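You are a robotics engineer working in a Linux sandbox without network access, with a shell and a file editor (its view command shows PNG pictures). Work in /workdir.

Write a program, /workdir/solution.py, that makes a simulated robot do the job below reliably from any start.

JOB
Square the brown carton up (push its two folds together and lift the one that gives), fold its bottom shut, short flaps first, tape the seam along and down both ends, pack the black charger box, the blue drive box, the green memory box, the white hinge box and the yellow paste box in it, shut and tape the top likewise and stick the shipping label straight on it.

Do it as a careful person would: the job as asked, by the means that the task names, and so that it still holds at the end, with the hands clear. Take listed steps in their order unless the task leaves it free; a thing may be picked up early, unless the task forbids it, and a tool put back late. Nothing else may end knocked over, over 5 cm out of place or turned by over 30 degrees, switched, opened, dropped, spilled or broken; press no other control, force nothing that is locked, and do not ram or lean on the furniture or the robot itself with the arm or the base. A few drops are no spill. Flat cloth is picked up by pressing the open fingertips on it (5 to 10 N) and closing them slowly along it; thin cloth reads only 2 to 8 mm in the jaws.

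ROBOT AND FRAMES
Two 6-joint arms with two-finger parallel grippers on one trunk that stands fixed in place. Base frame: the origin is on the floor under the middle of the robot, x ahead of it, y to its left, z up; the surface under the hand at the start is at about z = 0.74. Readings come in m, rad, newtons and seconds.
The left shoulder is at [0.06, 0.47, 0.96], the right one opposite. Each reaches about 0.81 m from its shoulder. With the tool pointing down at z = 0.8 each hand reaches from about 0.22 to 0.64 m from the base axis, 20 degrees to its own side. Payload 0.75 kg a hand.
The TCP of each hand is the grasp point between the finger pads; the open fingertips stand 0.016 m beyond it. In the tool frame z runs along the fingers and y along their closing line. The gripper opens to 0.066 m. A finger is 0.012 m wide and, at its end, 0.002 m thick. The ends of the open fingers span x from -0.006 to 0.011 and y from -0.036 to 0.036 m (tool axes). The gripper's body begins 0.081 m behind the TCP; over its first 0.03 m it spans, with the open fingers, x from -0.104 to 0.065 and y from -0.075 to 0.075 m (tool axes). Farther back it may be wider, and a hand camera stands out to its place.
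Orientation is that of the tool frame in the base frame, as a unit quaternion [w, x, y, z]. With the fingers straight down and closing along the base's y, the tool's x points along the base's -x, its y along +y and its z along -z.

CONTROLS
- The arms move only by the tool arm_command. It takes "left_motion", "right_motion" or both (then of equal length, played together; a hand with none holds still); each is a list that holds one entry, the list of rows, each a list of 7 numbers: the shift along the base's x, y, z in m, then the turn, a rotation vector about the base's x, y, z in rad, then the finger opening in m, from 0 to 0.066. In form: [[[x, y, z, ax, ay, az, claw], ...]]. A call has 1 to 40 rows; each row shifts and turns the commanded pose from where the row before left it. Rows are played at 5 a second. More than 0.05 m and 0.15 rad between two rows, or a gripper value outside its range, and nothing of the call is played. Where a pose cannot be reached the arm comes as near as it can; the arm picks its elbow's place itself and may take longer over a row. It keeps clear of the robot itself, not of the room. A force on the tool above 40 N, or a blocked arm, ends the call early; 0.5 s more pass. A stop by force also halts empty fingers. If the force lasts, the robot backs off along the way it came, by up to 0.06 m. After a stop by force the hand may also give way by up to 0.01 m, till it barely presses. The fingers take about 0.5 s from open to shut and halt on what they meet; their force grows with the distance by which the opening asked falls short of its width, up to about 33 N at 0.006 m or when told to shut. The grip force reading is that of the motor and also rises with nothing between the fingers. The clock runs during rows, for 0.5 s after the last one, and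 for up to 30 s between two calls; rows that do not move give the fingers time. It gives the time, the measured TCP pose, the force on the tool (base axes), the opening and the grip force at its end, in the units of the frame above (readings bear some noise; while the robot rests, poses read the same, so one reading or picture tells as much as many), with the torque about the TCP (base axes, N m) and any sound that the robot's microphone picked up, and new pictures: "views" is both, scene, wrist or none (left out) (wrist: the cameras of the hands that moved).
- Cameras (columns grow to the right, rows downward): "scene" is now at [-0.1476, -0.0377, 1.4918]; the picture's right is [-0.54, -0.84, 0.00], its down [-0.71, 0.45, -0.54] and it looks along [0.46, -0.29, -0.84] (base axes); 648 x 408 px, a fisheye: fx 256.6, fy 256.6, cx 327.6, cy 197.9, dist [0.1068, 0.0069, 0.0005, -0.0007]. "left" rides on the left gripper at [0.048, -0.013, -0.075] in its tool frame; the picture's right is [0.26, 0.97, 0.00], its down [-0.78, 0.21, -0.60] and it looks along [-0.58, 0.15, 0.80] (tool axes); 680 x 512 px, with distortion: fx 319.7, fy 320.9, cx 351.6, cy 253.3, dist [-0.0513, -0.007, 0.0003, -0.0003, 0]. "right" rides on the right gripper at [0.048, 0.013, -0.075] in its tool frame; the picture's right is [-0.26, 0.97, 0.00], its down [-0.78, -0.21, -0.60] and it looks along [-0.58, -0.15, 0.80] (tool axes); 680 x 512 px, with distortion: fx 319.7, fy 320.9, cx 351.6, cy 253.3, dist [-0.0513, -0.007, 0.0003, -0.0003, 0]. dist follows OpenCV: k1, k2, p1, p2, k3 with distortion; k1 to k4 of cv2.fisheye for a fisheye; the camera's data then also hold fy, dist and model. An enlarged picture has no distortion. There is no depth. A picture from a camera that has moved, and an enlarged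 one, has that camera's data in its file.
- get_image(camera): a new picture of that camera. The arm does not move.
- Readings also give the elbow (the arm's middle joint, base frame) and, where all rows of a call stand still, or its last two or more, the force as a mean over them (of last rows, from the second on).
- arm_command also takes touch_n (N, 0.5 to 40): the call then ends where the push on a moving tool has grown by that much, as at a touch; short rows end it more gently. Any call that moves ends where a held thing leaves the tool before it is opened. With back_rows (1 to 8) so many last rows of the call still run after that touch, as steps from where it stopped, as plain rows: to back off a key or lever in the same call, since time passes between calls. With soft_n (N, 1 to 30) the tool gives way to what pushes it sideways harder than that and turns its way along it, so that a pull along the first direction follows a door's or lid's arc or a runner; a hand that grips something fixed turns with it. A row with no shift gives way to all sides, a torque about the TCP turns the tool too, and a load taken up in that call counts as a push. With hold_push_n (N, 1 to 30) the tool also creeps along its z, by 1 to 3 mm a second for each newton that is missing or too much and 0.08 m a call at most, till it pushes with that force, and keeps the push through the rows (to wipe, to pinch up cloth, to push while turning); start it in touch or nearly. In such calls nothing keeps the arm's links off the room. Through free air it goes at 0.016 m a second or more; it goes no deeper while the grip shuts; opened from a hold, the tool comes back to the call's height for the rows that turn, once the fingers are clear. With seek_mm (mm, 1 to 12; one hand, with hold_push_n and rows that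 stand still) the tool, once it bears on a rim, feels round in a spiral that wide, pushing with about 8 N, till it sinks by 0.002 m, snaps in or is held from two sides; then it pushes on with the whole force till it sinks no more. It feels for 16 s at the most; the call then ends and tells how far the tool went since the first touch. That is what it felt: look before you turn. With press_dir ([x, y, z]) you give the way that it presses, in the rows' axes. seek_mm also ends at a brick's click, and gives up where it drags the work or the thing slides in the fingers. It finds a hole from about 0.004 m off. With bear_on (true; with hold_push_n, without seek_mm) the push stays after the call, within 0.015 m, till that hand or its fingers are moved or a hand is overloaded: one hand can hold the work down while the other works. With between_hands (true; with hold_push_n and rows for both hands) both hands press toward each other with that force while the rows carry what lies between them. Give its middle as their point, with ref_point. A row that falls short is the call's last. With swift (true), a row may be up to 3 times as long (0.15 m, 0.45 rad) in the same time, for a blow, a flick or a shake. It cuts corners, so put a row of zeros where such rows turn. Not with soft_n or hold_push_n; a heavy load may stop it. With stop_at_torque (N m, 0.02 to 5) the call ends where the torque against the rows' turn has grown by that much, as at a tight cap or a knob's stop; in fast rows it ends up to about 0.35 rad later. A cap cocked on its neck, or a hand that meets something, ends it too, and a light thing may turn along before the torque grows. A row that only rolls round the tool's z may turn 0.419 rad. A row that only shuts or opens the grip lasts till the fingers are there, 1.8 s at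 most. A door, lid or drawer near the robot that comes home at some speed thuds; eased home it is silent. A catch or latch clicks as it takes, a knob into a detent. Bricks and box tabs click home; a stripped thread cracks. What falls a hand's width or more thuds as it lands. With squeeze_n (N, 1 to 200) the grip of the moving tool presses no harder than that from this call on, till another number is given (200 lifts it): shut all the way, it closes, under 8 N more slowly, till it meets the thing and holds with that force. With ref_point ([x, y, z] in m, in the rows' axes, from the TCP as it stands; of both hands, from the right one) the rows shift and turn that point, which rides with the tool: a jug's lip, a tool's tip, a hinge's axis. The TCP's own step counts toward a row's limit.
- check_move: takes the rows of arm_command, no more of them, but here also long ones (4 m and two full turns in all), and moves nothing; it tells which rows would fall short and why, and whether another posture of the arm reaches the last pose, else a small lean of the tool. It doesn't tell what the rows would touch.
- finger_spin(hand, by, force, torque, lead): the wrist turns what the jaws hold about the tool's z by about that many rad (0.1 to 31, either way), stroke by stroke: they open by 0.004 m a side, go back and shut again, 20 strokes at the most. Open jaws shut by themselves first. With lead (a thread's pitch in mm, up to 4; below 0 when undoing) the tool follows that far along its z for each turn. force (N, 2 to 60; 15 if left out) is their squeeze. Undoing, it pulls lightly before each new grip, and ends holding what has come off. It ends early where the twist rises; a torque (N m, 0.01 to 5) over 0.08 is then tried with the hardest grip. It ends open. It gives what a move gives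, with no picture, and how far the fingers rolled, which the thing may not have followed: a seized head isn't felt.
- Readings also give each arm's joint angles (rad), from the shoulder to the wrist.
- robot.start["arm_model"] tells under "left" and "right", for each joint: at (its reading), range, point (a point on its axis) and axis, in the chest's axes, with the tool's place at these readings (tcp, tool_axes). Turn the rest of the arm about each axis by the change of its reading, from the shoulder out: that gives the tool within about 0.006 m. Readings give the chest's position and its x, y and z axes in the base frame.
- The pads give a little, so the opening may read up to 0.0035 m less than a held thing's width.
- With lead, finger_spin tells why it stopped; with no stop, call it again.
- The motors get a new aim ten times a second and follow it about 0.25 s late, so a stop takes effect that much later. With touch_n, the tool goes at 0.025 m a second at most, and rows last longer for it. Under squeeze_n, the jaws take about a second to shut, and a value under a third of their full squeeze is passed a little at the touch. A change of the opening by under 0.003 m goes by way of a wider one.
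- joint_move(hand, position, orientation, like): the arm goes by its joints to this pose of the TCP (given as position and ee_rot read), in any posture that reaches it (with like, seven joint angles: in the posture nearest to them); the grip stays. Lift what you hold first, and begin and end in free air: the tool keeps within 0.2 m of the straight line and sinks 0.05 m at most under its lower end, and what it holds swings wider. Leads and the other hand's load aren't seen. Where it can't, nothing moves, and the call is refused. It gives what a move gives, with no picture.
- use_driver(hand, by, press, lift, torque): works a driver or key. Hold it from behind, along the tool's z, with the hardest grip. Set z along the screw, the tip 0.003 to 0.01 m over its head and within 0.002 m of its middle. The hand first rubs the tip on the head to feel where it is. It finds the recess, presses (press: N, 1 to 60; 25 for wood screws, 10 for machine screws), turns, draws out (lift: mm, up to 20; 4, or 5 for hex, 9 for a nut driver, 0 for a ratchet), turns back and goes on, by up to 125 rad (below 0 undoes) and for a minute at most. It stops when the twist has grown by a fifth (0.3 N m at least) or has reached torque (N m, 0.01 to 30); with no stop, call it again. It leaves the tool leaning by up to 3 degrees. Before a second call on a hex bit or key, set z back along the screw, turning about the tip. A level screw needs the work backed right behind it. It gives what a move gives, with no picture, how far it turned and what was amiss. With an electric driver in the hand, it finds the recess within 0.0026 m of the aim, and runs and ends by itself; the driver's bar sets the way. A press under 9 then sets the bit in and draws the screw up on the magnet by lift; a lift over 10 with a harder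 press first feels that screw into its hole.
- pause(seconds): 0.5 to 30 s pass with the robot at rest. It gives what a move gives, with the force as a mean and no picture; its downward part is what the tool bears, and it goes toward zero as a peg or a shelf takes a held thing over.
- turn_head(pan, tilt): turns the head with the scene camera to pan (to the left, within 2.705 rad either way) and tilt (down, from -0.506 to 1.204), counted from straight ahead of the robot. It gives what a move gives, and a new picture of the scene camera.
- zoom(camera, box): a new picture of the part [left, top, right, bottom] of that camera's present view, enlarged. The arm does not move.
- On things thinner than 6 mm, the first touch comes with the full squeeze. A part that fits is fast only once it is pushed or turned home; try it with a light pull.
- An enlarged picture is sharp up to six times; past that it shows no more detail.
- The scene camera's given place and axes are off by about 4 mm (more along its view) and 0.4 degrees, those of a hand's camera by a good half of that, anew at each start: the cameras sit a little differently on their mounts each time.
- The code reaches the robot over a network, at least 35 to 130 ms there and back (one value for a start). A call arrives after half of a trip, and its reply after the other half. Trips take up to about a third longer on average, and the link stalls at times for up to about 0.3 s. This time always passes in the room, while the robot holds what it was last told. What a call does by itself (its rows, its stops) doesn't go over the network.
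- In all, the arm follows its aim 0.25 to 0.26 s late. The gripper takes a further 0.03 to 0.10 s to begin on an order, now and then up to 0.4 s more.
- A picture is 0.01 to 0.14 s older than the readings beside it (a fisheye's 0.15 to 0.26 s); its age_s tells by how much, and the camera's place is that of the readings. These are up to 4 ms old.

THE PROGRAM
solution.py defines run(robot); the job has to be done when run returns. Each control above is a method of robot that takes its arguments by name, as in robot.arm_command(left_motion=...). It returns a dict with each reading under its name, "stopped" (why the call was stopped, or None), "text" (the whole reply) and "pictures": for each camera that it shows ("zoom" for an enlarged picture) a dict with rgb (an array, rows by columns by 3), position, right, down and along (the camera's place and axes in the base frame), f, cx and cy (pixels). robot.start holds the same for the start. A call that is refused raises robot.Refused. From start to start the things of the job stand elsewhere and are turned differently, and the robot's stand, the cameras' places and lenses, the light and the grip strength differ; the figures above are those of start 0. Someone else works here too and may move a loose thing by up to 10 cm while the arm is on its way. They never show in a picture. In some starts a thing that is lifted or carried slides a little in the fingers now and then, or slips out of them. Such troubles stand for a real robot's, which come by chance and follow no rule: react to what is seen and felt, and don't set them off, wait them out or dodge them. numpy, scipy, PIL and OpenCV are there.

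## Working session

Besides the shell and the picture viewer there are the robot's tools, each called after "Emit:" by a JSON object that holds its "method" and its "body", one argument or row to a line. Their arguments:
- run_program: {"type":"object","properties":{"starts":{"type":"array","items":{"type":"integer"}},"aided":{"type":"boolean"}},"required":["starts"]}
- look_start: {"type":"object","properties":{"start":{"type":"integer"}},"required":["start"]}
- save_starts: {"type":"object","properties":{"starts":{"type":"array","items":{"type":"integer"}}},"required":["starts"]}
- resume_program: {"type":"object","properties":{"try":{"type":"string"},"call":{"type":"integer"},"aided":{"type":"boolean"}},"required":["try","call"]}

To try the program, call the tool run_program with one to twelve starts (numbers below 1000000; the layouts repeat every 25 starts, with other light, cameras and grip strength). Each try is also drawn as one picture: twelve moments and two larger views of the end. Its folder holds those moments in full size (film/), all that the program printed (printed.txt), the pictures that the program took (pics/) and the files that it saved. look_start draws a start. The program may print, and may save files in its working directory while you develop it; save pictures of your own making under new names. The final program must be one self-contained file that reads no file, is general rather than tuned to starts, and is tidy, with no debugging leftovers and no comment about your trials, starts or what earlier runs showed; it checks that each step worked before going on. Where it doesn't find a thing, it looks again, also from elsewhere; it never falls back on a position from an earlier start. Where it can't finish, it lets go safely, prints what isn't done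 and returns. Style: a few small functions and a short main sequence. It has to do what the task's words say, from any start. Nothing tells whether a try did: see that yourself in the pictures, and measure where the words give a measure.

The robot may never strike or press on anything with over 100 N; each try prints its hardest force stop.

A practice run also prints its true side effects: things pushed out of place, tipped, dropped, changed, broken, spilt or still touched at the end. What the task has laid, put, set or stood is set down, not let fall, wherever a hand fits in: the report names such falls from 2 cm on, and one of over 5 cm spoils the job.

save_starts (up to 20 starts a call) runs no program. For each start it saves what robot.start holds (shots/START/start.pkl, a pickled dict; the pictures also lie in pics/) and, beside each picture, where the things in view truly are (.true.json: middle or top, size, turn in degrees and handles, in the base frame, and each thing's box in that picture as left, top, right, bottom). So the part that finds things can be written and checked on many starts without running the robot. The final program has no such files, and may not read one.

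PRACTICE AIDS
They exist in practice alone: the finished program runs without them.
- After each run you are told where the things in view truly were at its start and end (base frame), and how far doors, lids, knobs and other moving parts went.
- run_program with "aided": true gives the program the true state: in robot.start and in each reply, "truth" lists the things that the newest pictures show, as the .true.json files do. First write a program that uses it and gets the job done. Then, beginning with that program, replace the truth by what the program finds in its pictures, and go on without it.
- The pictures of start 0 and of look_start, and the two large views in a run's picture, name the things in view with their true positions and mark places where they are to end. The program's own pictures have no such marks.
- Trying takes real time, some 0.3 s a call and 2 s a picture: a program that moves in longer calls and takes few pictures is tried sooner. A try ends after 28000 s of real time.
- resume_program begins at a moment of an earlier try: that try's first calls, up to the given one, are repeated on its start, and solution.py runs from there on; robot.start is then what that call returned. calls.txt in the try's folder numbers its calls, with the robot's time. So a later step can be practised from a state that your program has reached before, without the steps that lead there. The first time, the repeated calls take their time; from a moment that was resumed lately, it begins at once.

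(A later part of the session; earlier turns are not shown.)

```bash
cd /workdir && cat src/10_geometry.py src/20_robot.py
```

```text
import collections
import contextlib
import dataclasses
import functools
import itertools

import cv2
import numpy as np
from scipy import ndimage, optimize, sparse, spatial
from scipy.spatial.transform import Rotation

cv2.setNumThreads(1)

DEG = np.pi / 180
X, Y, Z = np.eye(3)
TABLE = 0.74
OPEN = 0.066
TIP = 0.016
HANDS = ("left", "right")


class Failed(Exception):
    """A step could not be done."""


# ---------------------------------------------------------------- geometry

def unit(v):
    v = np.asarray(v, float)
    return v / np.linalg.norm(v, axis=-1, keepdims=True)


def turn(vector):
    """Rotation matrices of rotation vectors."""
    vector = np.array(vector, float)
    return Rotation.from_rotvec(vector.reshape(-1, 3)).as_matrix().reshape(vector.shape + (3,))


def turn_vector(matrix):
    return Rotation.from_matrix(np.array(matrix).reshape(-1, 3, 3)).as_rotvec().reshape(matrix.shape[:-1])


def pose(position=(0, 0, 0), rotation=np.eye(3)):
    result = np.zeros(np.broadcast_shapes(np.shape(position)[:-1], rotation.shape[:-2]) + (4, 4))
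    result[..., :3, :3], result[..., :3, 3], result[..., 3, 3] = rotation, position, 1
    return result


def level(x, y, z, angle):
    """An upright frame, turned by an angle."""
    return pose([x, y, z], turn(angle * Z))


def inverse(frame):
    return pose(-frame[:3, :3].T @ frame[:3, 3], frame[:3, :3].T)


def place(frame, points):
    """Points given in a frame, or in each of many, in that frame's parent."""
    moved = np.asarray(points, float) @ frame[..., :3, :3].swapaxes(-1, -2)
    return moved + (frame[..., None, :3, 3] if np.ndim(points) > 1 else frame[..., :3, 3])


def shifted(frame, shift):
    return pose(frame[:3, 3] + shift, frame[:3, :3])


def turned(frame, vector, about):
    rotation = turn(vector)
    return pose(about + rotation @ (frame[:3, 3] - about), rotation @ frame[:3, :3])


def gap(a, b):
    """Shift and turn that lead from pose a to pose b."""
    return np.concatenate([b[..., :3, 3] - a[..., :3, 3], turn_vector(b[..., :3, :3] @ a[..., :3, :3].swapaxes(-1, -2))], -1)


def nudged(frame, step):
    return pose(frame[..., :3, 3] + step[..., :3], turn(step[..., 3:]) @ frame[..., :3, :3])


def aim(along, closing):
    """Tool axes with the fingers along one direction, closing as nearly as can be along another."""
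    z = unit(along)
    x = unit(np.cross(closing, z))
    return np.c_[x, np.cross(z, x), z]


def fingertips(point, axes, aside=0.0):
    """The tool pose with the fingers' end at a point, or that place on its end which lies so far along the closing line."""
    return pose(point - axes @ [0, aside, TIP], axes)


def heading(angle):
    return np.array([np.cos(angle), np.sin(angle), 0.0])


def bearing(v):
    return np.arctan2(v[..., 1], v[..., 0])


def wrap(angle, period=2 * np.pi):
    return (angle + period / 2) % period - period / 2


def lattice(low, high, counts):
    """Points that fill a box evenly."""
    return np.array(list(itertools.product(*map(np.linspace, low, high, counts))))


def block(centre, half):
    """Corners of a box."""
    return lattice(np.subtract(centre, half), np.add(centre, half), (2, 2, 2))


def ring(middle, radius, count=12, begin=0.0):
    """Points round a level circle."""
    angles = begin + np.arange(count) * 2 * np.pi / count
    return middle + radius * np.c_[np.cos(angles), np.sin(angles), 0 * angles]


class Solid:
    """A box with its frame at its middle, and what it looks like."""

    def __init__(self, frame, half, look=None):
        self.frame, self.half, self.look = frame, np.array(half, float), look

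    @property
    def middle(self):
        return self.frame[:3, 3]

    @property
    def corners(self):
        return place(self.frame, block(0, self.half))

    def distance(self, points):
        beyond = np.abs(place(inverse(self.frame), points)) - self.half
        return np.linalg.norm(np.maximum(beyond, 0), axis=-1) + np.minimum(beyond.max(-1), 0)

    def hides(self, eye, points):
        """Whether it stands between an eye and points."""
        begin, ends = place(inverse(self.frame), eye), place(inverse(self.frame), points)
        shares = np.array([(side * (self.half - 0.0008) - begin) / (ends - begin + 1e-9) for side in (-1, 1)])
        return np.maximum(shares.min(0).max(-1), 0) < np.minimum(shares.max(0).min(-1), 1)

    def edges(self, step):
        """Pairs of points a millimetre apart along its edges."""
        ends = [(a, b) for a, b in itertools.combinations(block(0, self.half), 2) if (a != b).sum() == 1]
        points = [[a + (b - a) * (k + 0.5) / count + shift * unit(b - a) for shift in (0, 0.001)] for a, b in ends
                  for count in [round(np.linalg.norm(b - a) / step)] for k in range(count)]
        return place(self.frame, points)


class Disc(Solid):
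    """A flat round face."""

    def __init__(self, middle, radius):
        super().__init__(pose(middle), [0.8 * radius, 0.8 * radius, 0.001])
        self.radius = radius

    def edges(self, step):
        return np.stack([ring(self.middle, self.radius, 32, shift / self.radius) for shift in (0, 0.001)], 1)


class View:
    """A picture with its lens and its camera's pose."""

    def __init__(self, picture):
        self.rgb = np.ascontiguousarray(picture["rgb"])
        self.model = picture.get("model")
        self.dist = np.array(picture["dist"], float) if self.model else np.zeros(5)
        self.focal = np.array([picture["f"], picture.get("fy", picture["f"])], float)
        self.centre = np.array([picture["cx"], picture["cy"]], float)
        axes = Rotation.from_matrix(np.c_[picture["right"], picture["down"], picture["along"]])
        self.told = pose(picture["position"], axes.as_matrix())
        self.pose, self.balance, self.blind = self.told, 0, []

    @property
    def eye(self):
        return self.pose[:3, 3]

    def pixels(self, points):
        local = place(inverse(self.pose), points)
        flat = local[..., :2] / np.maximum(local[..., 2:], 1e-3)
        r2, k = (flat ** 2).sum(-1, keepdims=True) + 1e-12, self.dist
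        if self.model == "fisheye":
            a = np.arctan(np.sqrt(r2))
            flat = flat * a * (1 + k[0] * a ** 2 + k[1] * a ** 4 + k[2] * a ** 6 + k[3] * a ** 8) / np.sqrt(r2)
        else:
            r2 = np.minimum(r2, 3.0)
            flat = flat * (1 + k[0] * r2 + k[1] * r2 ** 2)
        return flat * self.focal + self.centre

    def slopes(self, pixels):
        """Undistorted picture coordinates at unit depth."""
        flat = ((np.asarray(pixels, float) - self.centre) / self.focal).reshape(-1, 1, 2)
        undo = cv2.fisheye.undistortPoints if self.model == "fisheye" else cv2.undistortPoints
        return undo(flat, np.eye(3), self.dist).reshape(np.shape(pixels))

    def rays(self, pixels):
        flat = self.slopes(pixels)
        return unit(np.concatenate([flat, np.ones_like(flat[..., :1])], -1) @ self.pose[:3, :3].T)

    def at_height(self, pixels, height):
        rays = self.rays(pixels)
        return self.eye + rays * (height - self.eye[2]) / rays[..., 2:]

    def shows(self, points, margin=2):
        pixels = self.pixels(points)
        inside = (pixels > margin) & (pixels < np.array(self.rgb.shape[1::-1]) - 1 - margin)
        return inside.all(-1) & (place(inverse(self.pose), points)[..., 2] > 0.02)

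    def sample(self, points, image=None):
        """The picture's values at a two-dimensional array of points."""
        pixels = self.pixels(points).astype(np.float32)
        return cv2.remap(self.rgb if image is None else image, pixels, None, cv2.INTER_LINEAR)

    def tones(self):
        """Lightness, red over green and green over blue, as logarithms, against the table's; unknown where blind."""
        logs = np.log(cv2.GaussianBlur(self.rgb.astype(np.float32), (0, 0), 1) + 4)
        tones = logs @ np.float32([[1 / 3, 1, 0], [1 / 3, -1, 1], [1 / 3, 0, -1]]) - np.float32(self.balance)
        for points in self.blind:
            self.hide(points, tones)
        return tones

    def hide(self, points, tones=None):
        """Make the part of the picture that these points span unknown."""
        outline = cv2.convexHull(self.pixels(points).astype(np.int32))
        cv2.fillConvexPoly(self.tones if tones is None else tones, outline, (np.nan,) * 3)

    def tones_at(self, pixels):
        return cv2.remap(self.tones, pixels.astype(np.float32), None, cv2.INTER_LINEAR, borderValue=(np.nan,) * 3)


# ---------------------------------------------------------------- arms and cameras

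JOINTS = [0, 1, 3, 4, 5, 6]
UPPER_ARM, FOREARM, HAND = np.array([0.0595, 0, 0.3]), 0.3, 0.2
LINK_MASSES = (0.8, 0.6, 0.9)
# Spread of an arm's errors: joint offsets, sag of shoulder and elbow, its mount, two links' lengths, the camera's seat.
ARM_ERRORS = np.r_[np.array([1, 0.5, 0.5, 3, 3, 3, 0.08, 0.08, 0.25]) * DEG, 0.01, 0.003, 0.003, 0.25 * DEG, 0.25 * DEG,
                   0.0007, 0.0007, [0.0025] * 3, [0.25 * DEG] * 3]
AS_READ = 0 * ARM_ERRORS
HEAD_ERRORS = np.r_[0.003, 0.003, 0.005, [0.35 * DEG] * 3]
# How far a joint gives per N m, and how far friction holds it back, idle and per N m.
GIVE = np.array([14.5, 3.0, 2.7, 11.0, 8.0, 25.0]) / 1000
DRAG = np.array([[4.2, 2.0, 5.8, 1.8, 1.2, 4.5], [0.0, 1.5, 0.6, 0.0, 0.0, 0.0]]) / 1000
# Points on the gripper's rail, its two cameras, its motor and one finger, in the tool frame.
GRIPPER = np.vstack([lattice([-0.033, -0.077, -0.098], [0.028, 0.077, -0.078], (3, 7, 2)),
                     lattice([0.042, -0.024, -0.094], [0.063, 0.024, -0.074], (2, 3, 2)),
                     [[x, y, z] for y in (-0.027, 0, 0.027) for x, z in
                      ((-0.108, -0.097), (-0.117, -0.119), (-0.075, -0.139), (-0.07, -0.112), (-0.042, -0.132))],
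                     lattice([-0.028, -0.03, -0.19], [0.028, 0.03, -0.135], (2, 3, 3))])
FINGER = np.vstack([lattice([-w, 0, z], [w, t, z], (2, 2, 1)) for w, t, z in
                    ((0.006, 0.002, TIP), (0.011, 0.007, 0), (0.017, 0.013, -0.02), (0.027, 0.021, -0.048))])

FINGER_SHADE = np.vstack([FINGER + [0.004, -0.002, 0.001], FINGER * 1.2, block([0, 0.013, -0.062], [0.032, 0.017, 0])])
GRAIN = 0.0015
TABLE_GRID = np.stack(np.meshgrid(np.arange(0.19, 0.95, GRAIN), np.arange(-0.85, 0.75, GRAIN), TABLE, indexing="ij"), -1)[:, :, 0]

Aim = collections.namedtuple("Aim", "pose opening push", defaults=(None, None, None))
Sweep = collections.namedtuple("Sweep", "score points")


class Plan(collections.namedtuple("Plan", "score arm choice run postures opening")):
    """A run of one arm; its score is 1 with ample room and below 0 if it cannot be done."""

    @property
    def points(self):
        return np.vstack(self.arm.outline(self.postures, self.opening))


class Arm:
    """One arm's kinematics, its calibration and what it was last told."""

    def __init__(self, name, start):
        model = start["arm_model"][name]
        self.name = name
        self.side = 1 if name == "left" else -1
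        self.limits = np.array(model["range"])[JOINTS].T
        self.shoulder = np.array(model["point"][1]) + start["chest position"]
        self.errors = AS_READ
        self.read(start)
        self.seat = inverse(self.reading) @ View(start["pictures"][name]).told
        self.carry()
        self.opening, self.push = OPEN, np.zeros(3)
        self.command, self.goal, self.plan, self.trend = self.reading, self.pose, self.joints, np.zeros(6)

    def read(self, reply):
        w, x, y, z = reply[self.name + "_ee_rot"]
        self.reading = pose(reply[self.name + "_position"], Rotation.from_quat([x, y, z, w]).as_matrix())
        self.joints = self.solve(self.reading, np.array(reply[self.name + "_joint angles"])[JOINTS])[0]
        self.width = reply[self.name + "_width"]
        self.force = np.array(reply[self.name + "_force"])

    def carry(self, points=np.zeros((0, 3)), weight=0.0, middle=0 * Z, contact=TIP * Z):
        """Note what the hand holds: its outline, its weight and where it bears on the work, in the tool frame."""
        self.carried, self.load, self.contact = points, (weight, middle), contact

    def build(self, errors):
        """The shoulder's frame, the upper arm and the forearm's length."""
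        return pose(self.shoulder + errors[9:12], turn([*errors[12:14], 0])), UPPER_ARM + errors[14] * Z, FOREARM + errors[15]

    def chain(self, joints, errors=AS_READ):
        """Tool pose, and each joint's point and axis, at these angles."""
        roll = -self.side * Z
        own_axes = np.array([roll, Y, Y, roll, Y, roll])
        turns = turn(own_axes * joints[..., None])
        mount, upper_arm, forearm = self.build(errors)
        rotation, point, points, axes = mount[:3, :3], mount[:3, 3] + 0 * joints[..., :3], [], []
        for k, link in enumerate((0 * Z, upper_arm, forearm * Z, 0 * Z, 0 * Z, HAND * Z)):
            rotation = rotation @ turns[..., k, :, :]
            points.append(point)
            axes.append(rotation @ own_axes[k])
            point = point + rotation @ link
        return pose(point, rotation), np.stack(points, -2), np.stack(axes, -2)

    def solve(self, target, near, errors=AS_READ):
        """The joint angles for a tool pose that are nearest to the given ones, and how much reach is to spare."""
        mount, upper_arm, forearm = self.build(errors)
        target = inverse(mount) @ target
        wrist = place(target, -HAND * Z)
        reach, swing = np.linalg.norm(wrist, axis=-1), bearing(wrist)
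        upper, offset = np.linalg.norm(upper_arm), np.arctan2(upper_arm[0], upper_arm[2])
        bend = np.arccos(np.clip((reach ** 2 - upper ** 2 - forearm ** 2) / (2 * upper * forearm), -1, 1))
        lean = np.arccos(wrist[..., 2] / reach) - np.arctan2(forearm * np.sin(bend), upper + forearm * np.cos(bend))
        rest = turn(-Y * (lean + bend)[..., None]) @ turn(-Z * swing[..., None]) @ target[..., :3, :3]
        joints = np.stack([-self.side * swing, lean - offset, bend + offset, -self.side * bearing(rest[..., 2]),
                           np.arccos(np.clip(rest[..., 2, 2], -1, 1)),
                           -self.side * np.arctan2(rest[..., 2, 1], -rest[..., 2, 0])], -1)
        one, other = wrap(joints - near), wrap(flipped(joints) - near)
        return near + np.where((one ** 2 - other ** 2).sum(-1, keepdims=True) < 0, one, other), upper + forearm - reach

    def weight(self, joints):
        """The torque of the arm's own weight on each joint."""
        tool, points, axes = self.chain(joints)
        centres = [points[..., 1:3, :].mean(-2), points[..., 2:4, :].mean(-2), place(tool, -0.11 * Z)]
        return sum(-9.81 * mass * np.cross(axes, centre[..., None, :] - points)[..., 2] * (np.arange(6) <= last)
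                   for mass, centre, last in zip(LINK_MASSES, centres, (1, 2, 5)))

    def twist(self, joints, errors):
        """How far each joint truly stands from its reading."""
        sag = (self.weight(joints) - [0, 6, 3, 0, 0, 0]) * [0, errors[6], errors[7], 0, 0, 0]
< truncated lines 345-377 >
...([inside, 15 * spare - 0.05 + 0 * inside, steady, bent], axis=0))
            postures.append(joints)
        return np.stack(postures[1:], -2), margin

    def outline(self, joints, opening):
        """Points along the links, on the gripper's body, and on the fingers and their load."""
        tool, points, _ = self.chain(joints + self.errors[:6], self.errors)
        links = np.concatenate([np.linspace(points[..., 1, :], points[..., 2, :], 6, axis=-2)[..., 2:, :],
                                np.linspace(points[..., 2, :], points[..., 3, :], 9, axis=-2)[..., 1:, :]], -2)
        finger = FINGER + opening / 2 * Y
        ends = place(tool, np.vstack([finger, finger * [1, -1, 1], self.carried]))
        return links.reshape(-1, 3), place(tool, GRIPPER).reshape(-1, 3), ends.reshape(-1, 3)

    def shades(self):
        """Sets of points that span what the fingers, the gripper's body and the links hide."""
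        links, body, _ = self.outline(self.joints, self.width)
        fingers = [place(self.pose, (FINGER_SHADE + self.width / 2 * Y) * [1, side, 1]) for side in (1, -1)]
        return fingers + [body] + [block(link, 0.035) for link in links]

    def row(self, aim):
        """The next row toward an aim, allowing for calibration, sag, friction and the wanted push."""
        joints, _ = self.posture(aim.pose, self.plan)
        self.trend = np.clip(self.trend + (joints - self.plan) / 0.002, -1, 1)
        tool, points, axes = self.chain(joints)
        torque = self.weight(joints)
        for force, point in ((-self.load[0] * Z, self.load[1]), (-aim.push, self.contact)):
            torque += (axes * np.cross(place(tool, point) - points, force)).sum(1)
        lead = self.trend * (DRAG[0] + DRAG[1] * np.abs(torque)) - GIVE * torque
        step = gap(self.command, self.chain(joints + lead)[0])
        step /= max(1, np.linalg.norm(step[:3]) / 0.049, np.linalg.norm(step[3:]) / 0.148)
        self.command, self.plan = nudged(self.command, step), joints
        self.goal, self.opening, self.push = aim
        return np.r_[step, np.clip(aim.opening, 0, OPEN)].tolist()


def flipped(joints):
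    """The other posture of the wrist that gives the same tool pose."""
    return joints * [1, 1, 1, 1, -1, 1] + [0, 0, 0, np.pi, 0, np.pi]


def as_aim(target):
    return target if isinstance(target, Aim) else Aim(target)


def densified(runs):
    """Runs of poses with so many put between that no step is long."""
    steps = gap(runs[:, :-1], runs[:, 1:])
    lengths = np.maximum(np.linalg.norm(steps[..., :3], axis=-1) / 0.04, np.linalg.norm(steps[..., 3:], axis=-1) / 0.2)
    between = [nudged(runs[:, k], steps[:, k] * share) for k, length in enumerate(lengths.max(0))
               for share in np.linspace(0, 1, int(length) + 2)[1:]]
    return np.stack([runs[:, 0]] + between, 1)


def thinned(aims, begin):
    """Those of a path's aims that lie about a row apart."""
    kept = []
    for aim, following in zip(aims, aims[1:]):
        step = gap(kept[-1].pose if kept else begin, following.pose)
        if np.linalg.norm(step[:3]) > 0.048 or np.linalg.norm(step[3:]) > 0.144:
            kept.append(aim)
    return kept + aims[-1:]


def displaced(plan, change):
    """The plan with its run moved along with the thing that it works on."""
    return plan._replace(run=[aim._replace(pose=change @ aim.pose) for aim in plan.run])


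def sound(plans, enough=0.12):
    return all(plan.score > enough for plan in plans)


def best_option(options, plans_for, patience=150):
    """The option whose worst plan is best, after that plan's score. The longer the search, the less is enough."""
    best, effort = (0, None), 0
    for option in options:
        worst = np.inf
        for plan in plans_for(option):
            worst, effort = min(worst, plan.score), effort + isinstance(plan, Plan)
            if worst <= best[0]:
                break
        best = max(best, (worst, option), key=lambda entry: entry[0])
        if best[0] > 0.3 * (1 - effort / patience):
            break
    return best


class Rig:
    """The robot, moved and read in true coordinates, and the solids that it knows of."""

    def __init__(self, robot):
        self.robot = robot
        self.left, self.right = (Arm(name, robot.start) for name in HANDS)
        self.arms = (self.left, self.right)
        self.head_errors = np.zeros(6)
        self.balance = collections.defaultdict(float)
        self.heard = ""
        self.world = {"table": Solid(pose([0.6, 0, TABLE - 0.05]), [0.5, 1.5, 0.05]),
                      "trunk": Solid(pose([-0.1, 0, 0.6]), [0.275, 0.65, 0.24]),
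                      "mast": Solid(pose([-0.25, 0, 1.2]), [0.12, 0.12, 0.5])}

    def other(self, arm):
        return self.right if arm is self.left else self.left

    def call(self, control, **arguments):
        reply = getattr(self.robot, control)(**arguments)
        self.heard += "".join(line for line in reply["text"].splitlines() if line.startswith("heard"))
        if "left_position" in reply:
            for arm in self.arms:
                arm.read(reply)
        return reply

    def move(self, paths, speed=0.2, spin=0.6, rest=1, **options):
        """Play {arm: [pose or Aim, ...]} together."""
        tracks = {arm: [Aim(arm.goal, arm.opening, arm.push)] for arm in paths}
        for stage in zip(*paths.values()):
            begins = [track[-1] for track in tracks.values()]
            ends = [Aim(*(old if new is None else new for old, new in zip(begin, as_aim(end)))) for begin, end in zip(begins, stage)]
            gaps = [gap(begin.pose, end.pose) for begin, end in zip(begins, ends)]
            seconds = max(max(np.linalg.norm(g[:3]) / speed, np.linalg.norm(g[3:]) / spin,
                              np.linalg.norm(end.push - begin.push) / 15) for g, begin, end in zip(gaps, begins, ends))
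            count = max(1, int(np.ceil(5 * seconds - 0.05)))
            for track, begin, end, g in zip(tracks.values(), begins, ends, gaps):
                track += [Aim(nudged(begin.pose, g * s), *(a + (b - a) * s for a, b in zip(begin[1:], end[1:])))
                          for s in np.arange(1, count + 1) / count]
        tracks = {arm: track[1:] + track[-1:] * rest for arm, track in tracks.items()}
        total = len(next(iter(tracks.values())))
        for part in np.array_split(np.arange(total), -(-total // 40)):
            motions = {arm.name + "_motion": [[arm.row(track[k]) for k in part]] for arm, track in tracks.items()}
            reply = self.call("arm_command", **motions, **options)
            if reply["stopped"] or "out of reach" in reply["text"]:
                for arm in paths:
                    self.sync(arm)
                raise Failed(f"a move was cut short ({reply['stopped'] or 'out of reach'})")

    def sync(self, arm):
        """Tell the arm to stay where it is, so that the robot's commanded pose is the one kept here."""
        arm.command, arm.plan, arm.trend = arm.reading, arm.joints, np.zeros(6)
        arm.row(Aim(arm.pose, arm.opening, np.zeros(3)))
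        x, y, z, w = Rotation.from_matrix(arm.command[:3, :3]).as_quat()
        self.call("joint_move", hand=arm.name, position=arm.command[:3, 3].tolist(), orientation=[w, x, y, z],
                  like=np.insert(arm.joints, 2, 0).tolist())

    def grip(self, arm, opening, **options):
        self.move({arm: [Aim(opening=opening)]}, rest=3, **options)

    @contextlib.contextmanager
    def supposing(self, changes):
        """Plan for a while as if these solids were in the world; None takes one out."""
        kept = self.world
        self.world = {name: solid for name, solid in {**kept, **changes}.items() if solid}
        try:
            yield
        finally:
            self.world = kept

    def room(self, points, ignore=()):
        """How far each point is from the nearest solid."""
        return np.min([solid.distance(points) for name, solid in self.world.items() if name not in ignore], axis=0)

    def sweep(self, points):
        """How much room the carton has where it takes up these points."""
        points = np.reshape(points, (-1, 3))
        return Sweep(self.room(points, ("table", "carton")).min() / 0.03, points)

    def clearance(self, arm, postures, opening, touch=(), beside=None):
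        """How far the arm keeps from the other arm and from all solids, but for those that its fingers may touch."""
        other = self.other(arm)
        links, body, ends = arm.outline(postures, opening)
        theirs = other.outline(*((beside.postures, beside.opening) if beside else (other.plan, other.opening)))
        gaps = [self.room(links).min() - 0.04, self.room(body).min(), self.room(ends, touch).min()]
        for points, radius in ((theirs[0], 0.045), (np.vstack(theirs[1:]), 0.008)):
            tree = spatial.cKDTree(points)
            gaps += [tree.query(mine, distance_upper_bound=0.14)[0].min() - radius - own
                     for mine, own in ((links, 0.04), (np.vstack([body, ends]), 0))]
        return min(gaps)

    def plan(self, arm, make, opening, touch=(), beside=None, onward=False, **choices):
        """Of the runs that make gives for all choices, each listed best first, the one with the most to spare."""
        ranks = list(itertools.product(*(range(len(values)) for values in choices.values())))
        picks = [{name: values[k] for (name, values), k in zip(choices.items(), rank)} for rank in ranks]
        runs = [[as_aim(target) for target in make(**pick)] for pick in picks]
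        poses = np.array([[arm.goal] * onward + [aim.pose for aim in run if aim.pose is not None] for run in runs])
        postures, margins = arm.follow(densified(poses), onward)
        cost = 0.05 * np.array([sum(rank) for rank in ranks]) + 0.04 * np.abs(postures[:, :, 0] - arm.plan).max(-1)
        merit = lambda spare, cost: np.where(spare < 0, spare - cost / 100, np.minimum(spare, 1) / (1 + cost))
        hopes, best = merit(margins / 0.25, cost), Plan(-np.inf, *[None] * 5)
        for wrist, k in zip(*np.unravel_index(np.argsort(-hopes, axis=None), hopes.shape)):
            if hopes[wrist, k] <= best.score or hopes[wrist, k] < 0 and best.arm:
                break
            spare = min(margins[wrist, k] / 0.25, self.clearance(arm, postures[wrist, k], opening, touch, beside) / 0.025)
            if merit(spare, cost[wrist, k]) > best.score:
                best = Plan(float(merit(spare, cost[wrist, k])), arm, picks[k], runs[k], postures[wrist, k], opening)
        note("plan", make.__qualname__, arm.name, best.score, best.choice)
        return best

    def find_way(self, arm, goal, opening):
        """Postures that lead to the goal clear of everything, by way of one or two others if need be."""
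        chance, best = np.random.default_rng(0), (-np.inf, None)
        clear = lambda postures: self.clearance(arm, np.array(postures), max(opening, arm.opening))
        wanted = min(0.025, clear([arm.plan, goal]) - 0.003)
        for trial in range(400):
            shares = np.sort(chance.random(0 if trial == 0 else 1 + trial % 2))
            spread = min(1, 0.15 + trial / 100) * np.array([0.5, 0.4, 0.4, 0.6, 0.5, 0.5])
            stops = [np.clip(arm.plan + (goal - arm.plan) * share + spread * (chance.normal(size=6) - [0, 1, 0, 0, 0, 0]),
                             arm.limits[0] + 0.1, arm.limits[1] - 0.1) for share in shares]
            if stops and clear(stops) < 0.03:
                continue
            way = np.vstack([np.linspace(a, b, 2 + int(np.abs(b - a).max() / 0.08))[1:]
                             for a, b in zip([arm.plan] + stops, stops + [goal])])
            best = max(best, (clear(way), way), key=lambda entry: entry[0])
            if best[0] >= wanted:
                break
        note("way", arm.name, trial, best[0], wanted)
        if best[0] < wanted - 0.015:
            raise Failed(f"the {arm.name} arm finds no clear way")
        return best[1]

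    def travel(self, arm, goal, opening):
        """Bring the arm through free air to a posture."""
        way = [Aim(target, opening) for target in arm.true_pose(self.find_way(arm, goal, opening))]
        self.move({arm: thinned(way, arm.goal)}, speed=0.24, spin=0.72, rest=2)

    def enter(self, *plans):
        """Bring the arms to where their plans begin."""
        for plan in plans:
            if plan.score < 0:
                raise Failed(f"the {plan.arm.name} arm cannot get at its work")
        for plan in plans:
            self.travel(plan.arm, plan.postures[0], plan.opening if not len(plan.arm.carried) else plan.arm.opening)

    def play(self, plans, part, **options):
        """Play a slice of the plans' runs together."""
        self.move({plan.arm: plan.run[part] for plan in plans}, **options)

    def look(self, arm):
        """A picture of a hand's camera, at its true pose."""
        view = View(self.call("get_image", camera=arm.name)["pictures"][arm.name])
        view.arm, view.joints, view.seat = arm, arm.joints, inverse(arm.reading) @ view.told
        view.pose, view.balance = arm.camera_pose(view, arm.errors), self.balance[arm.name]
        view.blind = arm.shades()[:2] + [points for points in self.other(arm).shades() if view.shows(points, -300).all()]
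        return view

    def turn_head(self, pan, tilt):
        self.overview = View(self.call("turn_head", pan=pan, tilt=tilt)["pictures"]["scene"])
        return self.overview

    def survey(self, points):
        """An enlarged picture of the head's camera that holds these points, at its true pose."""
        pixels = self.overview.pixels(points).reshape(-1, 2)
        middle, half = (pixels.max(0) + pixels.min(0)) / 2, np.ptp(pixels, axis=0).max() / 2
        size = np.array(self.overview.rgb.shape[1::-1])
        box = np.r_[np.maximum(middle - half, 0), np.minimum(middle + half, size)]
        view = View(self.call("zoom", camera="scene", box=[int(v) for v in box])["pictures"]["zoom"])
        view.arm = None
        view.pose, view.balance = view.told @ pose(self.head_errors[:3], turn(self.head_errors[3:])), self.balance["head"]
        view.blind = [block([0.14, 0, 0.82], [0.034, 0.61, 0.016])] + self.left.shades() + self.right.shades()
        return view

    def panorama(self):
        """The whole table as the head would see it if it looked straight down."""
        tiles = [self.survey(block([x, y, TABLE], [0.19, 0.21, 0])) for x in (0.76, 0.4) for y in (-0.65, 0.55, -0.25, 0.15)]
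        eye, focal = tiles[0].eye, (tiles[0].eye[2] - TABLE) / GRAIN
        view = View(dict(rgb=np.zeros(TABLE_GRID.shape, np.uint8), f=focal, position=eye, right=Y, down=X, along=-Z,
                         **dict(zip(("cy", "cx"), (eye - TABLE_GRID[0, 0]) / GRAIN))))
        for tile in tiles:
            shown = tile.shows(TABLE_GRID)
            view.rgb[shown] = tile.sample(TABLE_GRID)[shown]
        view.arm, view.balance, view.blind = None, tile.balance, tile.blind
        return view
```

```bash
cd /workdir && sed -n 105,150p src/20_robot.py; cat src/30_calibrate.py src/35_seeing.py
```

```text
        centres = [points[..., 1:3, :].mean(-2), points[..., 2:4, :].mean(-2), place(tool, -0.11 * Z)]
        return sum(-9.81 * mass * np.cross(axes, centre[..., None, :] - points)[..., 2] * (np.arange(6) <= last)
                   for mass, centre, last in zip(LINK_MASSES, centres, (1, 2, 5)))

    def twist(self, joints, errors):
        """How far each joint truly stands from its reading."""
        sag = (self.weight(joints) - [0, 6, 3, 0, 0, 0]) * [0, errors[6], errors[7], 0, 0, 0]
        return errors[:6] + sag + joints * [0, errors[8], 0, 0, 0, 0]

    def true_pose(self, joints, errors=None):
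        errors = self.errors if errors is None else errors
        return self.chain(joints + self.twist(joints, errors), errors)[0]

    @property
    def pose(self):
        return self.true_pose(self.joints)

    def faces(self, point):
        """Whether the hand's camera is near a point and turned to it."""
        local = place(inverse(self.pose @ self.seat), point)
        return np.linalg.norm(local) < min(0.45, local[2] / np.cos(42 * DEG))

    def camera_pose(self, view, errors):
        return self.true_pose(view.joints, errors) @ view.seat @ pose(errors[16:19], turn(errors[19:]))

    def posture(self, target, near):
        """The joint readings with which the tool truly is at the target, and how much reach is to spare."""
        actual, spare = self.solve(target, near + self.errors[:6], self.errors)
        return actual - self.twist(actual - self.errors[:6], self.errors), spare

    def follow(self, runs, onward):
        """The postures along runs of poses, for each way to begin them, and each one's least margin in rad."""
        first = wrap(self.posture(runs[:, 0], self.plan)[0])
        postures, margin = [first[None] if onward else np.array([first, wrap(flipped(first))])], np.inf
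        for targets in runs.swapaxes(0, 1):
            joints, spare = self.posture(targets, postures[-1])
            inside = np.minimum(joints - self.limits[0], self.limits[1] - joints).min(-1)
            steady = 0.8 - np.abs(joints - postures[-1]).max(-1)
            bent = joints[..., 4] * np.sign(postures[0][..., 4]) - 0.1
            margin = np.minimum(margin, np.min([inside, 15 * spare - 0.05 + 0 * inside, steady, bent], axis=0))
            postures.append(joints)
        return np.stack(postures[1:], -2), margin

    def outline(self, joints, opening):
        """Points along the links, on the gripper's body, and on the fingers and their load."""
        tool, points, _ = self.chain(joints + self.errors[:6], self.errors)


# ---------------------------------------------------------------- calibration

PARKED = np.array([-0.1, -0.35, 1.75, 0.0, 1.55, -0.1])
LOOKOUTS = np.array([[0.94, -0.2, 1.97, -0.29, 0.85, 0.66], [0.89, -0.19, 2.4, -1.22, 0.74, 0.26],
                     [1.12, 0.06, 1.59, -0.66, 1.46, -0.99], [0.84, 0.7, 0.89, -0.47, 1.7, 0.22],
                     [0.9, 0.3, 1.4, 0.1, 1.0, 1.4], [0.53, -0.06, 2.3, 1.15, 0.55, -0.34],
                     [-0.25, -0.06, 2.25, 0.99, 1.17, -1.14], [-0.45, -0.54, 2.31, 0.84, 1.6, -0.82]])


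def joint_path(arm, joints, steps=8):
    """Poses that lead the arm straight through its joint space to these angles."""
    return [arm.true_pose(q) for q in np.linspace(arm.plan, joints, steps + 1)[1:]]


def parked(arm):
    return Plan(1, arm, {}, [], PARKED[None], OPEN)


def park(rig, *arms):
    for arm in arms:
        rig.travel(arm, PARKED, OPEN)


def find_tracks(views):
    """Marks seen in several pictures: rows of (mark, picture), their slopes, and the marks' rough places."""
    sift, found = cv2.SIFT_create(nfeatures=900, contrastThreshold=0.02), []
    for view in views:
        grey = cv2.cvtColor(view.rgb, cv2.COLOR_RGB2GRAY)
        keys, codes = sift.detectAndCompute(grey, None)
        pixels = np.array([key.pt for key in keys]) - 0.25
        found.append((view.slopes(pixels), view.rays(pixels), np.sqrt(codes / codes.sum(1, keepdims=True))))
    first = np.cumsum([0] + [len(f[0]) for f in found])
    links = []
    for i, j in itertools.combinations(range(len(views)), 2):
        if not (views[i].arm or views[j].arm):
            continue
        distance = 2 - 2 * found[i][2] @ found[j][2].T
        nearest = np.partition(distance, 1, axis=1)
        a = np.flatnonzero(nearest[:, 0] < 0.55 * nearest[:, 1])
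        b = distance[a].argmin(1)
        normal = unit(np.cross(found[i][1][a], views[j].eye - views[i].eye))
        likely = np.abs((normal * found[j][1][b]).sum(1)) < 0.2
        likely &= np.linalg.norm(found[i][0][a] - found[j][0][b], axis=1) > 0.01
        a, b = a[likely], b[likely]
        if len(a) >= 12:
            _, good = cv2.findEssentialMat(found[i][0][a], found[j][0][b], np.eye(3), cv2.RANSAC, 0.99, 0.003, 300)
            if good is not None and good.sum() >= 10:
                links += list(np.c_[a + first[i], b + first[j]][good.ravel() > 0])
    graph = sparse.coo_matrix((np.ones(len(links)), np.transpose(links)), shape=(first[-1],) * 2)
    groups = sparse.csgraph.connected_components(graph, directed=False)[1]
    owner = np.repeat(np.arange(len(views)), np.diff(first))
    slopes, rays = (np.vstack([f[k] for f in found]) for k in (0, 1))
    eyes = np.array([view.eye for view in views])
    rows, marks = [], []
    for group in np.flatnonzero(np.bincount(groups) >= 3):
        keys = np.flatnonzero(groups == group)
        across = np.eye(3) - rays[keys, :, None] * rays[keys, None, :]
        mark = np.linalg.lstsq(across.sum(0), np.einsum("nij,nj->i", across, eyes[owner[keys]]), rcond=None)[0]
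        if len(set(owner[keys])) == len(keys) and 0.15 < mark[0] < 1 and 0.65 < mark[2] < 1.1:
            rows += [(len(marks), owner[key], key) for key in keys]
            marks.append(mark)
    rows = np.array(rows)
    return rows[:, :2], slopes[rows[:, 2]], np.array(marks)


def camera_poses(rig, views, errors):
    left, right, head = np.split(errors, [len(ARM_ERRORS), 2 * len(ARM_ERRORS)])
    return np.array([v.arm.camera_pose(v, left if v.arm.side > 0 else right) if v.arm
                     else v.told @ pose(head[:3], turn(head[3:])) for v in views])


def error_prior(rig, spread):
    """The weights of the errors: whatever its joints' offsets, a hand that points down before its shoulder is read nearly right."""
    pulls = []
    for arm in rig.arms:
        joints, _ = arm.solve(pose([0.5, arm.shoulder[1], 0.9], aim(-Z, Y)), PARKED)
        pulls.append(np.transpose([(arm.true_pose(joints, step) - arm.chain(joints)[0])[:3, 3] for step in np.diag(ARM_ERRORS)]))
    pull = sparse.block_diag(pulls + [np.zeros((1, 6))]).toarray() / 0.0015
    return np.eye(len(spread)) + pull.T @ pull


def adjust_bundle(rig, views):
    """The errors of both arms and the head that make all pictures agree, and the share of marks that fit."""
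    rows, slopes, marks = find_tracks(views)
    mark, owner = rows.T
    spread = np.r_[ARM_ERRORS, ARM_ERRORS, HEAD_ERRORS]
    focal = np.array([min(view.focal[0], 600) for view in views])[owner, None]
    errors, prior = np.zeros(len(spread)), error_prior(rig, spread)
    for count, tolerance in enumerate(np.r_[np.geomspace(30, 0.6, 10), [0.6] * 4]):
        cameras = camera_poses(rig, views, errors * spread)
        if count % 5 == 0:
            pull = np.array([[gap(a, b) / 0.01 for a, b in zip(cameras, camera_poses(rig, views, (errors + step) * spread))]
                             for step in 0.01 * np.eye(len(spread))]).transpose(1, 2, 0)
        offset, axes = marks[mark] - cameras[owner, :3, 3], cameras[owner, :3, :3]
        local = np.einsum("nij,ni->nj", axes, offset)
        miss = (local[:, :2] / local[:, 2:] - slopes) * focal
        weight = 1 / np.sqrt(1 + (miss ** 2).sum(1, keepdims=True) / tolerance ** 2)
        lens = np.concatenate([np.tile(np.eye(2), (len(mark), 1, 1)), -(local[:, :2] / local[:, 2:])[:, :, None]], 2)
        by_mark = lens @ axes.transpose(0, 2, 1) * (weight * focal / local[:, 2:])[:, :, None]
        by_error = np.concatenate([-by_mark, np.cross(by_mark, offset[:, None])], 2) @ pull[owner]
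        both = np.concatenate([by_mark, by_error, (miss * weight)[:, :, None]], 2)
        sums = np.zeros((len(marks), 3, both.shape[2]))
        np.add.at(sums, mark, by_mark.transpose(0, 2, 1) @ both)
        solved = np.linalg.solve(sums[:, :, :3] + 10 * np.eye(3), sums[:, :, 3:])
        flat = both[:, :, 3:].reshape(2 * len(mark), -1)
        system = flat.T @ flat - np.einsum("nij,nik->jk", sums[:, :, 3:], solved)
        step = -np.linalg.solve(system[:-1, :-1] + prior, system[:-1, -1] + prior @ errors)
        errors += step
        marks -= solved[:, :, -1] + solved[:, :, :-1] @ step
    fits = np.linalg.norm(miss, axis=1) < 1.5
    note("bundle", len(marks), np.bincount(owner[fits], minlength=len(views)), np.median(np.linalg.norm(miss, axis=1)), errors)
    return errors * spread, fits.mean()


def calibrate(rig):
    """Learn how far the arms and the head truly stand from their readings."""
    rig.move({arm: [shifted(arm.goal, max(0, 1.0 - arm.goal[2, 3]) * Z)] for arm in rig.arms})
    for arm in rig.arms:
        rig.sync(arm)
    views = []
    for left, right in zip(LOOKOUTS[::-1], LOOKOUTS):
        rig.move({rig.left: joint_path(rig.left, left), rig.right: joint_path(rig.right, right)},
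                 speed=0.24, spin=0.7, rest=3)
        views += [rig.look(arm) for arm in rig.arms]
    rig.move({arm: joint_path(arm, PARKED) for arm in rig.arms}, speed=0.24, spin=0.7)
    rig.turn_head(-0.1, 0.85)
    views += [rig.survey(block([x, y, 0.8], [0.1, 0.15, 0.06])) for x, y in
              ((0.7, -0.25), (0.7, 0.05), (0.65, 0.4), (0.45, 0.3), (0.48, 0.05))]
    errors, share = adjust_bundle(rig, views)
    if share < 0.6:
        raise Failed("the cameras' pictures do not agree")
    rig.left.errors, rig.right.errors, rig.head_errors = np.split(errors, [len(ARM_ERRORS), 2 * len(ARM_ERRORS)])
    for arm in rig.arms:
        arm.goal = arm.true_pose(arm.plan)
    white_balance(rig, views)


# ---------------------------------------------------------------- seeing

# The least and the greatest tones of each colour.
TINTS = {"brown": ((-1.4, -0.14, -0.14), (0.9, 0.14, 0.2)), "red": ((-1.5, 0.35, -0.7), (1, 3, 0)),
         "blue": ((-1.5, -3, -3), (1, -0.3, -0.52)), "green": ((-1.5, -3, -0.12), (1, -0.35, 3)),
         "yellow": ((-1.2, -0.25, 0.3), (1, 0.12, 4)), "orange": ((-1.2, 0.08, 0.04), (0.8, 0.5, 1.5)),
         "white": ((0.0, -0.33, -0.42), (2, -0.08, -0.14)), "black": ((-5, -0.45, -0.55), (-0.08, -0.1, -0.17))}

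Sighting = collections.namedtuple("Sighting", "score share frame")


def tinted(tones, low, high):
    """How surely tones lie between bounds."""
    inside = np.minimum(tones - np.float32(low), np.float32(high) - tones)
    return np.clip(np.minimum(np.minimum(inside[..., 0], inside[..., 1]), inside[..., 2]) / 0.06 + 0.5, 0, 1)


class Look:
    """What a thing shows: the edges of its solids, each with the colour beside it (None: it only hides others)."""

    def __init__(self, parts, step):
        self.solids = [solid for solid, _ in parts]
        edges = [(solid.edges(step), TINTS[tint]) for solid, tint in parts if tint]
        self.edges = np.vstack([pairs for pairs, _ in edges])
        self.bounds = np.float32([bounds for pairs, bounds in edges for _ in pairs])
        self.stride = 0.012 / np.linalg.norm(self.edges[:, 0, :2], axis=1).max()

    def evidence(self, view, frame, frames, width):
        """For frames near the given one, how well each edge point in sight lies within a width of such an edge."""
        eye = place(inverse(frame), view.eye)
        seen = ~np.any([solid.hides(eye, self.edges[:, 0]) for solid in self.solids], axis=0)
        seen = np.flatnonzero(seen)[::1 + len(self.edges) // 200 * (len(frames) > 500)]
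        edges, (low, high) = self.edges[seen], self.bounds[seen].swapaxes(0, 1)
        way = np.diff(view.pixels(place(frame, edges)), axis=1)[:, 0] + 1e-9
        reach = np.maximum(1.2, width * view.focal[0] / np.linalg.norm(edges[:, 0] - eye, axis=1))
        across = unit(way)[:, ::-1] * [1, -1] * reach[:, None]
        pixels = view.pixels(place(frames, edges[:, 0]))
        one, other = view.tones_at(pixels + across), view.tones_at(pixels - across)
        contrast = np.linalg.norm(one - other, axis=-1)
        return np.maximum(tinted(one, low, high), tinted(other, low, high)) * contrast / (contrast + 0.12)

    def score(self, views, frame, frames, width):
        """What cannot be seen counts neither for nor against a frame."""
        return sum(np.nansum(self.evidence(view, frame, frames, width) - 0.2, axis=1) for view in views) / len(self.edges)

    def fit(self, views, frame, spread, leash=0.0, pivot=np.eye(4)):
        """The best frame within about a spread of shifts and turns, in its own axes or those of a pivot on it."""
        chance, spread = np.random.default_rng(0), np.array(spread, float)
        varied = lambda steps: frame @ pivot @ nudged(np.eye(4), steps * spread) @ inverse(pivot)
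        middle, cover = np.zeros(6), np.eye(6)
        count = 60 * np.count_nonzero(spread)
        for width in np.geomspace(max(spread[:3].max() / 1.5, 0.0015), 0.0007, 3 + 2 * np.count_nonzero(spread)):
            steps = chance.multivariate_normal(middle, cover, count) * (spread > 0)
            frames = varied(np.vstack([middle, steps]))
            scores = self.score(views, frames[0], frames[1:], width) - leash * (steps ** 2).sum(1)
            best = steps[np.argsort(-scores)[:count // 8]]
            middle, cover = best.mean(0), 0.3 * cover + np.cov(best.T)
        return self.judge(views, varied(middle))

    def judge(self, views, frame):
        found = np.hstack([self.evidence(view, frame, frame[None], 0.0015)[0] for view in views])
        return Sighting(np.nansum(found - 0.2) / len(self.edges), np.nansum(found) / (np.isfinite(found).sum() + 10), frame)

    def search(self, views, spots, yaws, count=4):
        """Sightings of the likeliest few level frames, well apart, of those at these spots and turns."""
        yaws = np.arange(*yaws, self.stride)
        scores = np.array([self.score(views, level(*spots.mean(0), yaw), pose(spots, turn(yaw * Z)), 0.005) for yaw in yaws])
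        for _ in range(count):
            k, best = np.unravel_index(scores.argmax(), scores.shape)
            yield self.settle(views, level(*spots[best], yaws[k]))
            scores[np.ix_(np.abs(yaws - yaws[k]) < 2.5 * self.stride, np.linalg.norm(spots - spots[best], axis=1) < 0.025)] = -1

    def settle(self, views, frame):
        return self.fit(views, frame, [0.005, 0.005, 0, 0, 0, 0.6 * self.stride])


def tones_of(view, points):
    return view.tones_at(view.pixels(points)[None])[0]


def white_balance(rig, views):
    """Learn the tones of the table's wood in each camera."""
    table = lattice([0.25, -0.5, TABLE], [0.65, 0.25, TABLE], (20, 30, 1))
    for name, arm in (("head", None), *zip(HANDS, rig.arms)):
        tones = np.vstack([tones_of(view, table) for view in views if view.arm is arm])
        rig.balance[name] = np.median(tones[tinted(tones, (3.5, 0.08, 0.15), (5.5, 0.35, 0.5)) > 0.5], axis=0)
```

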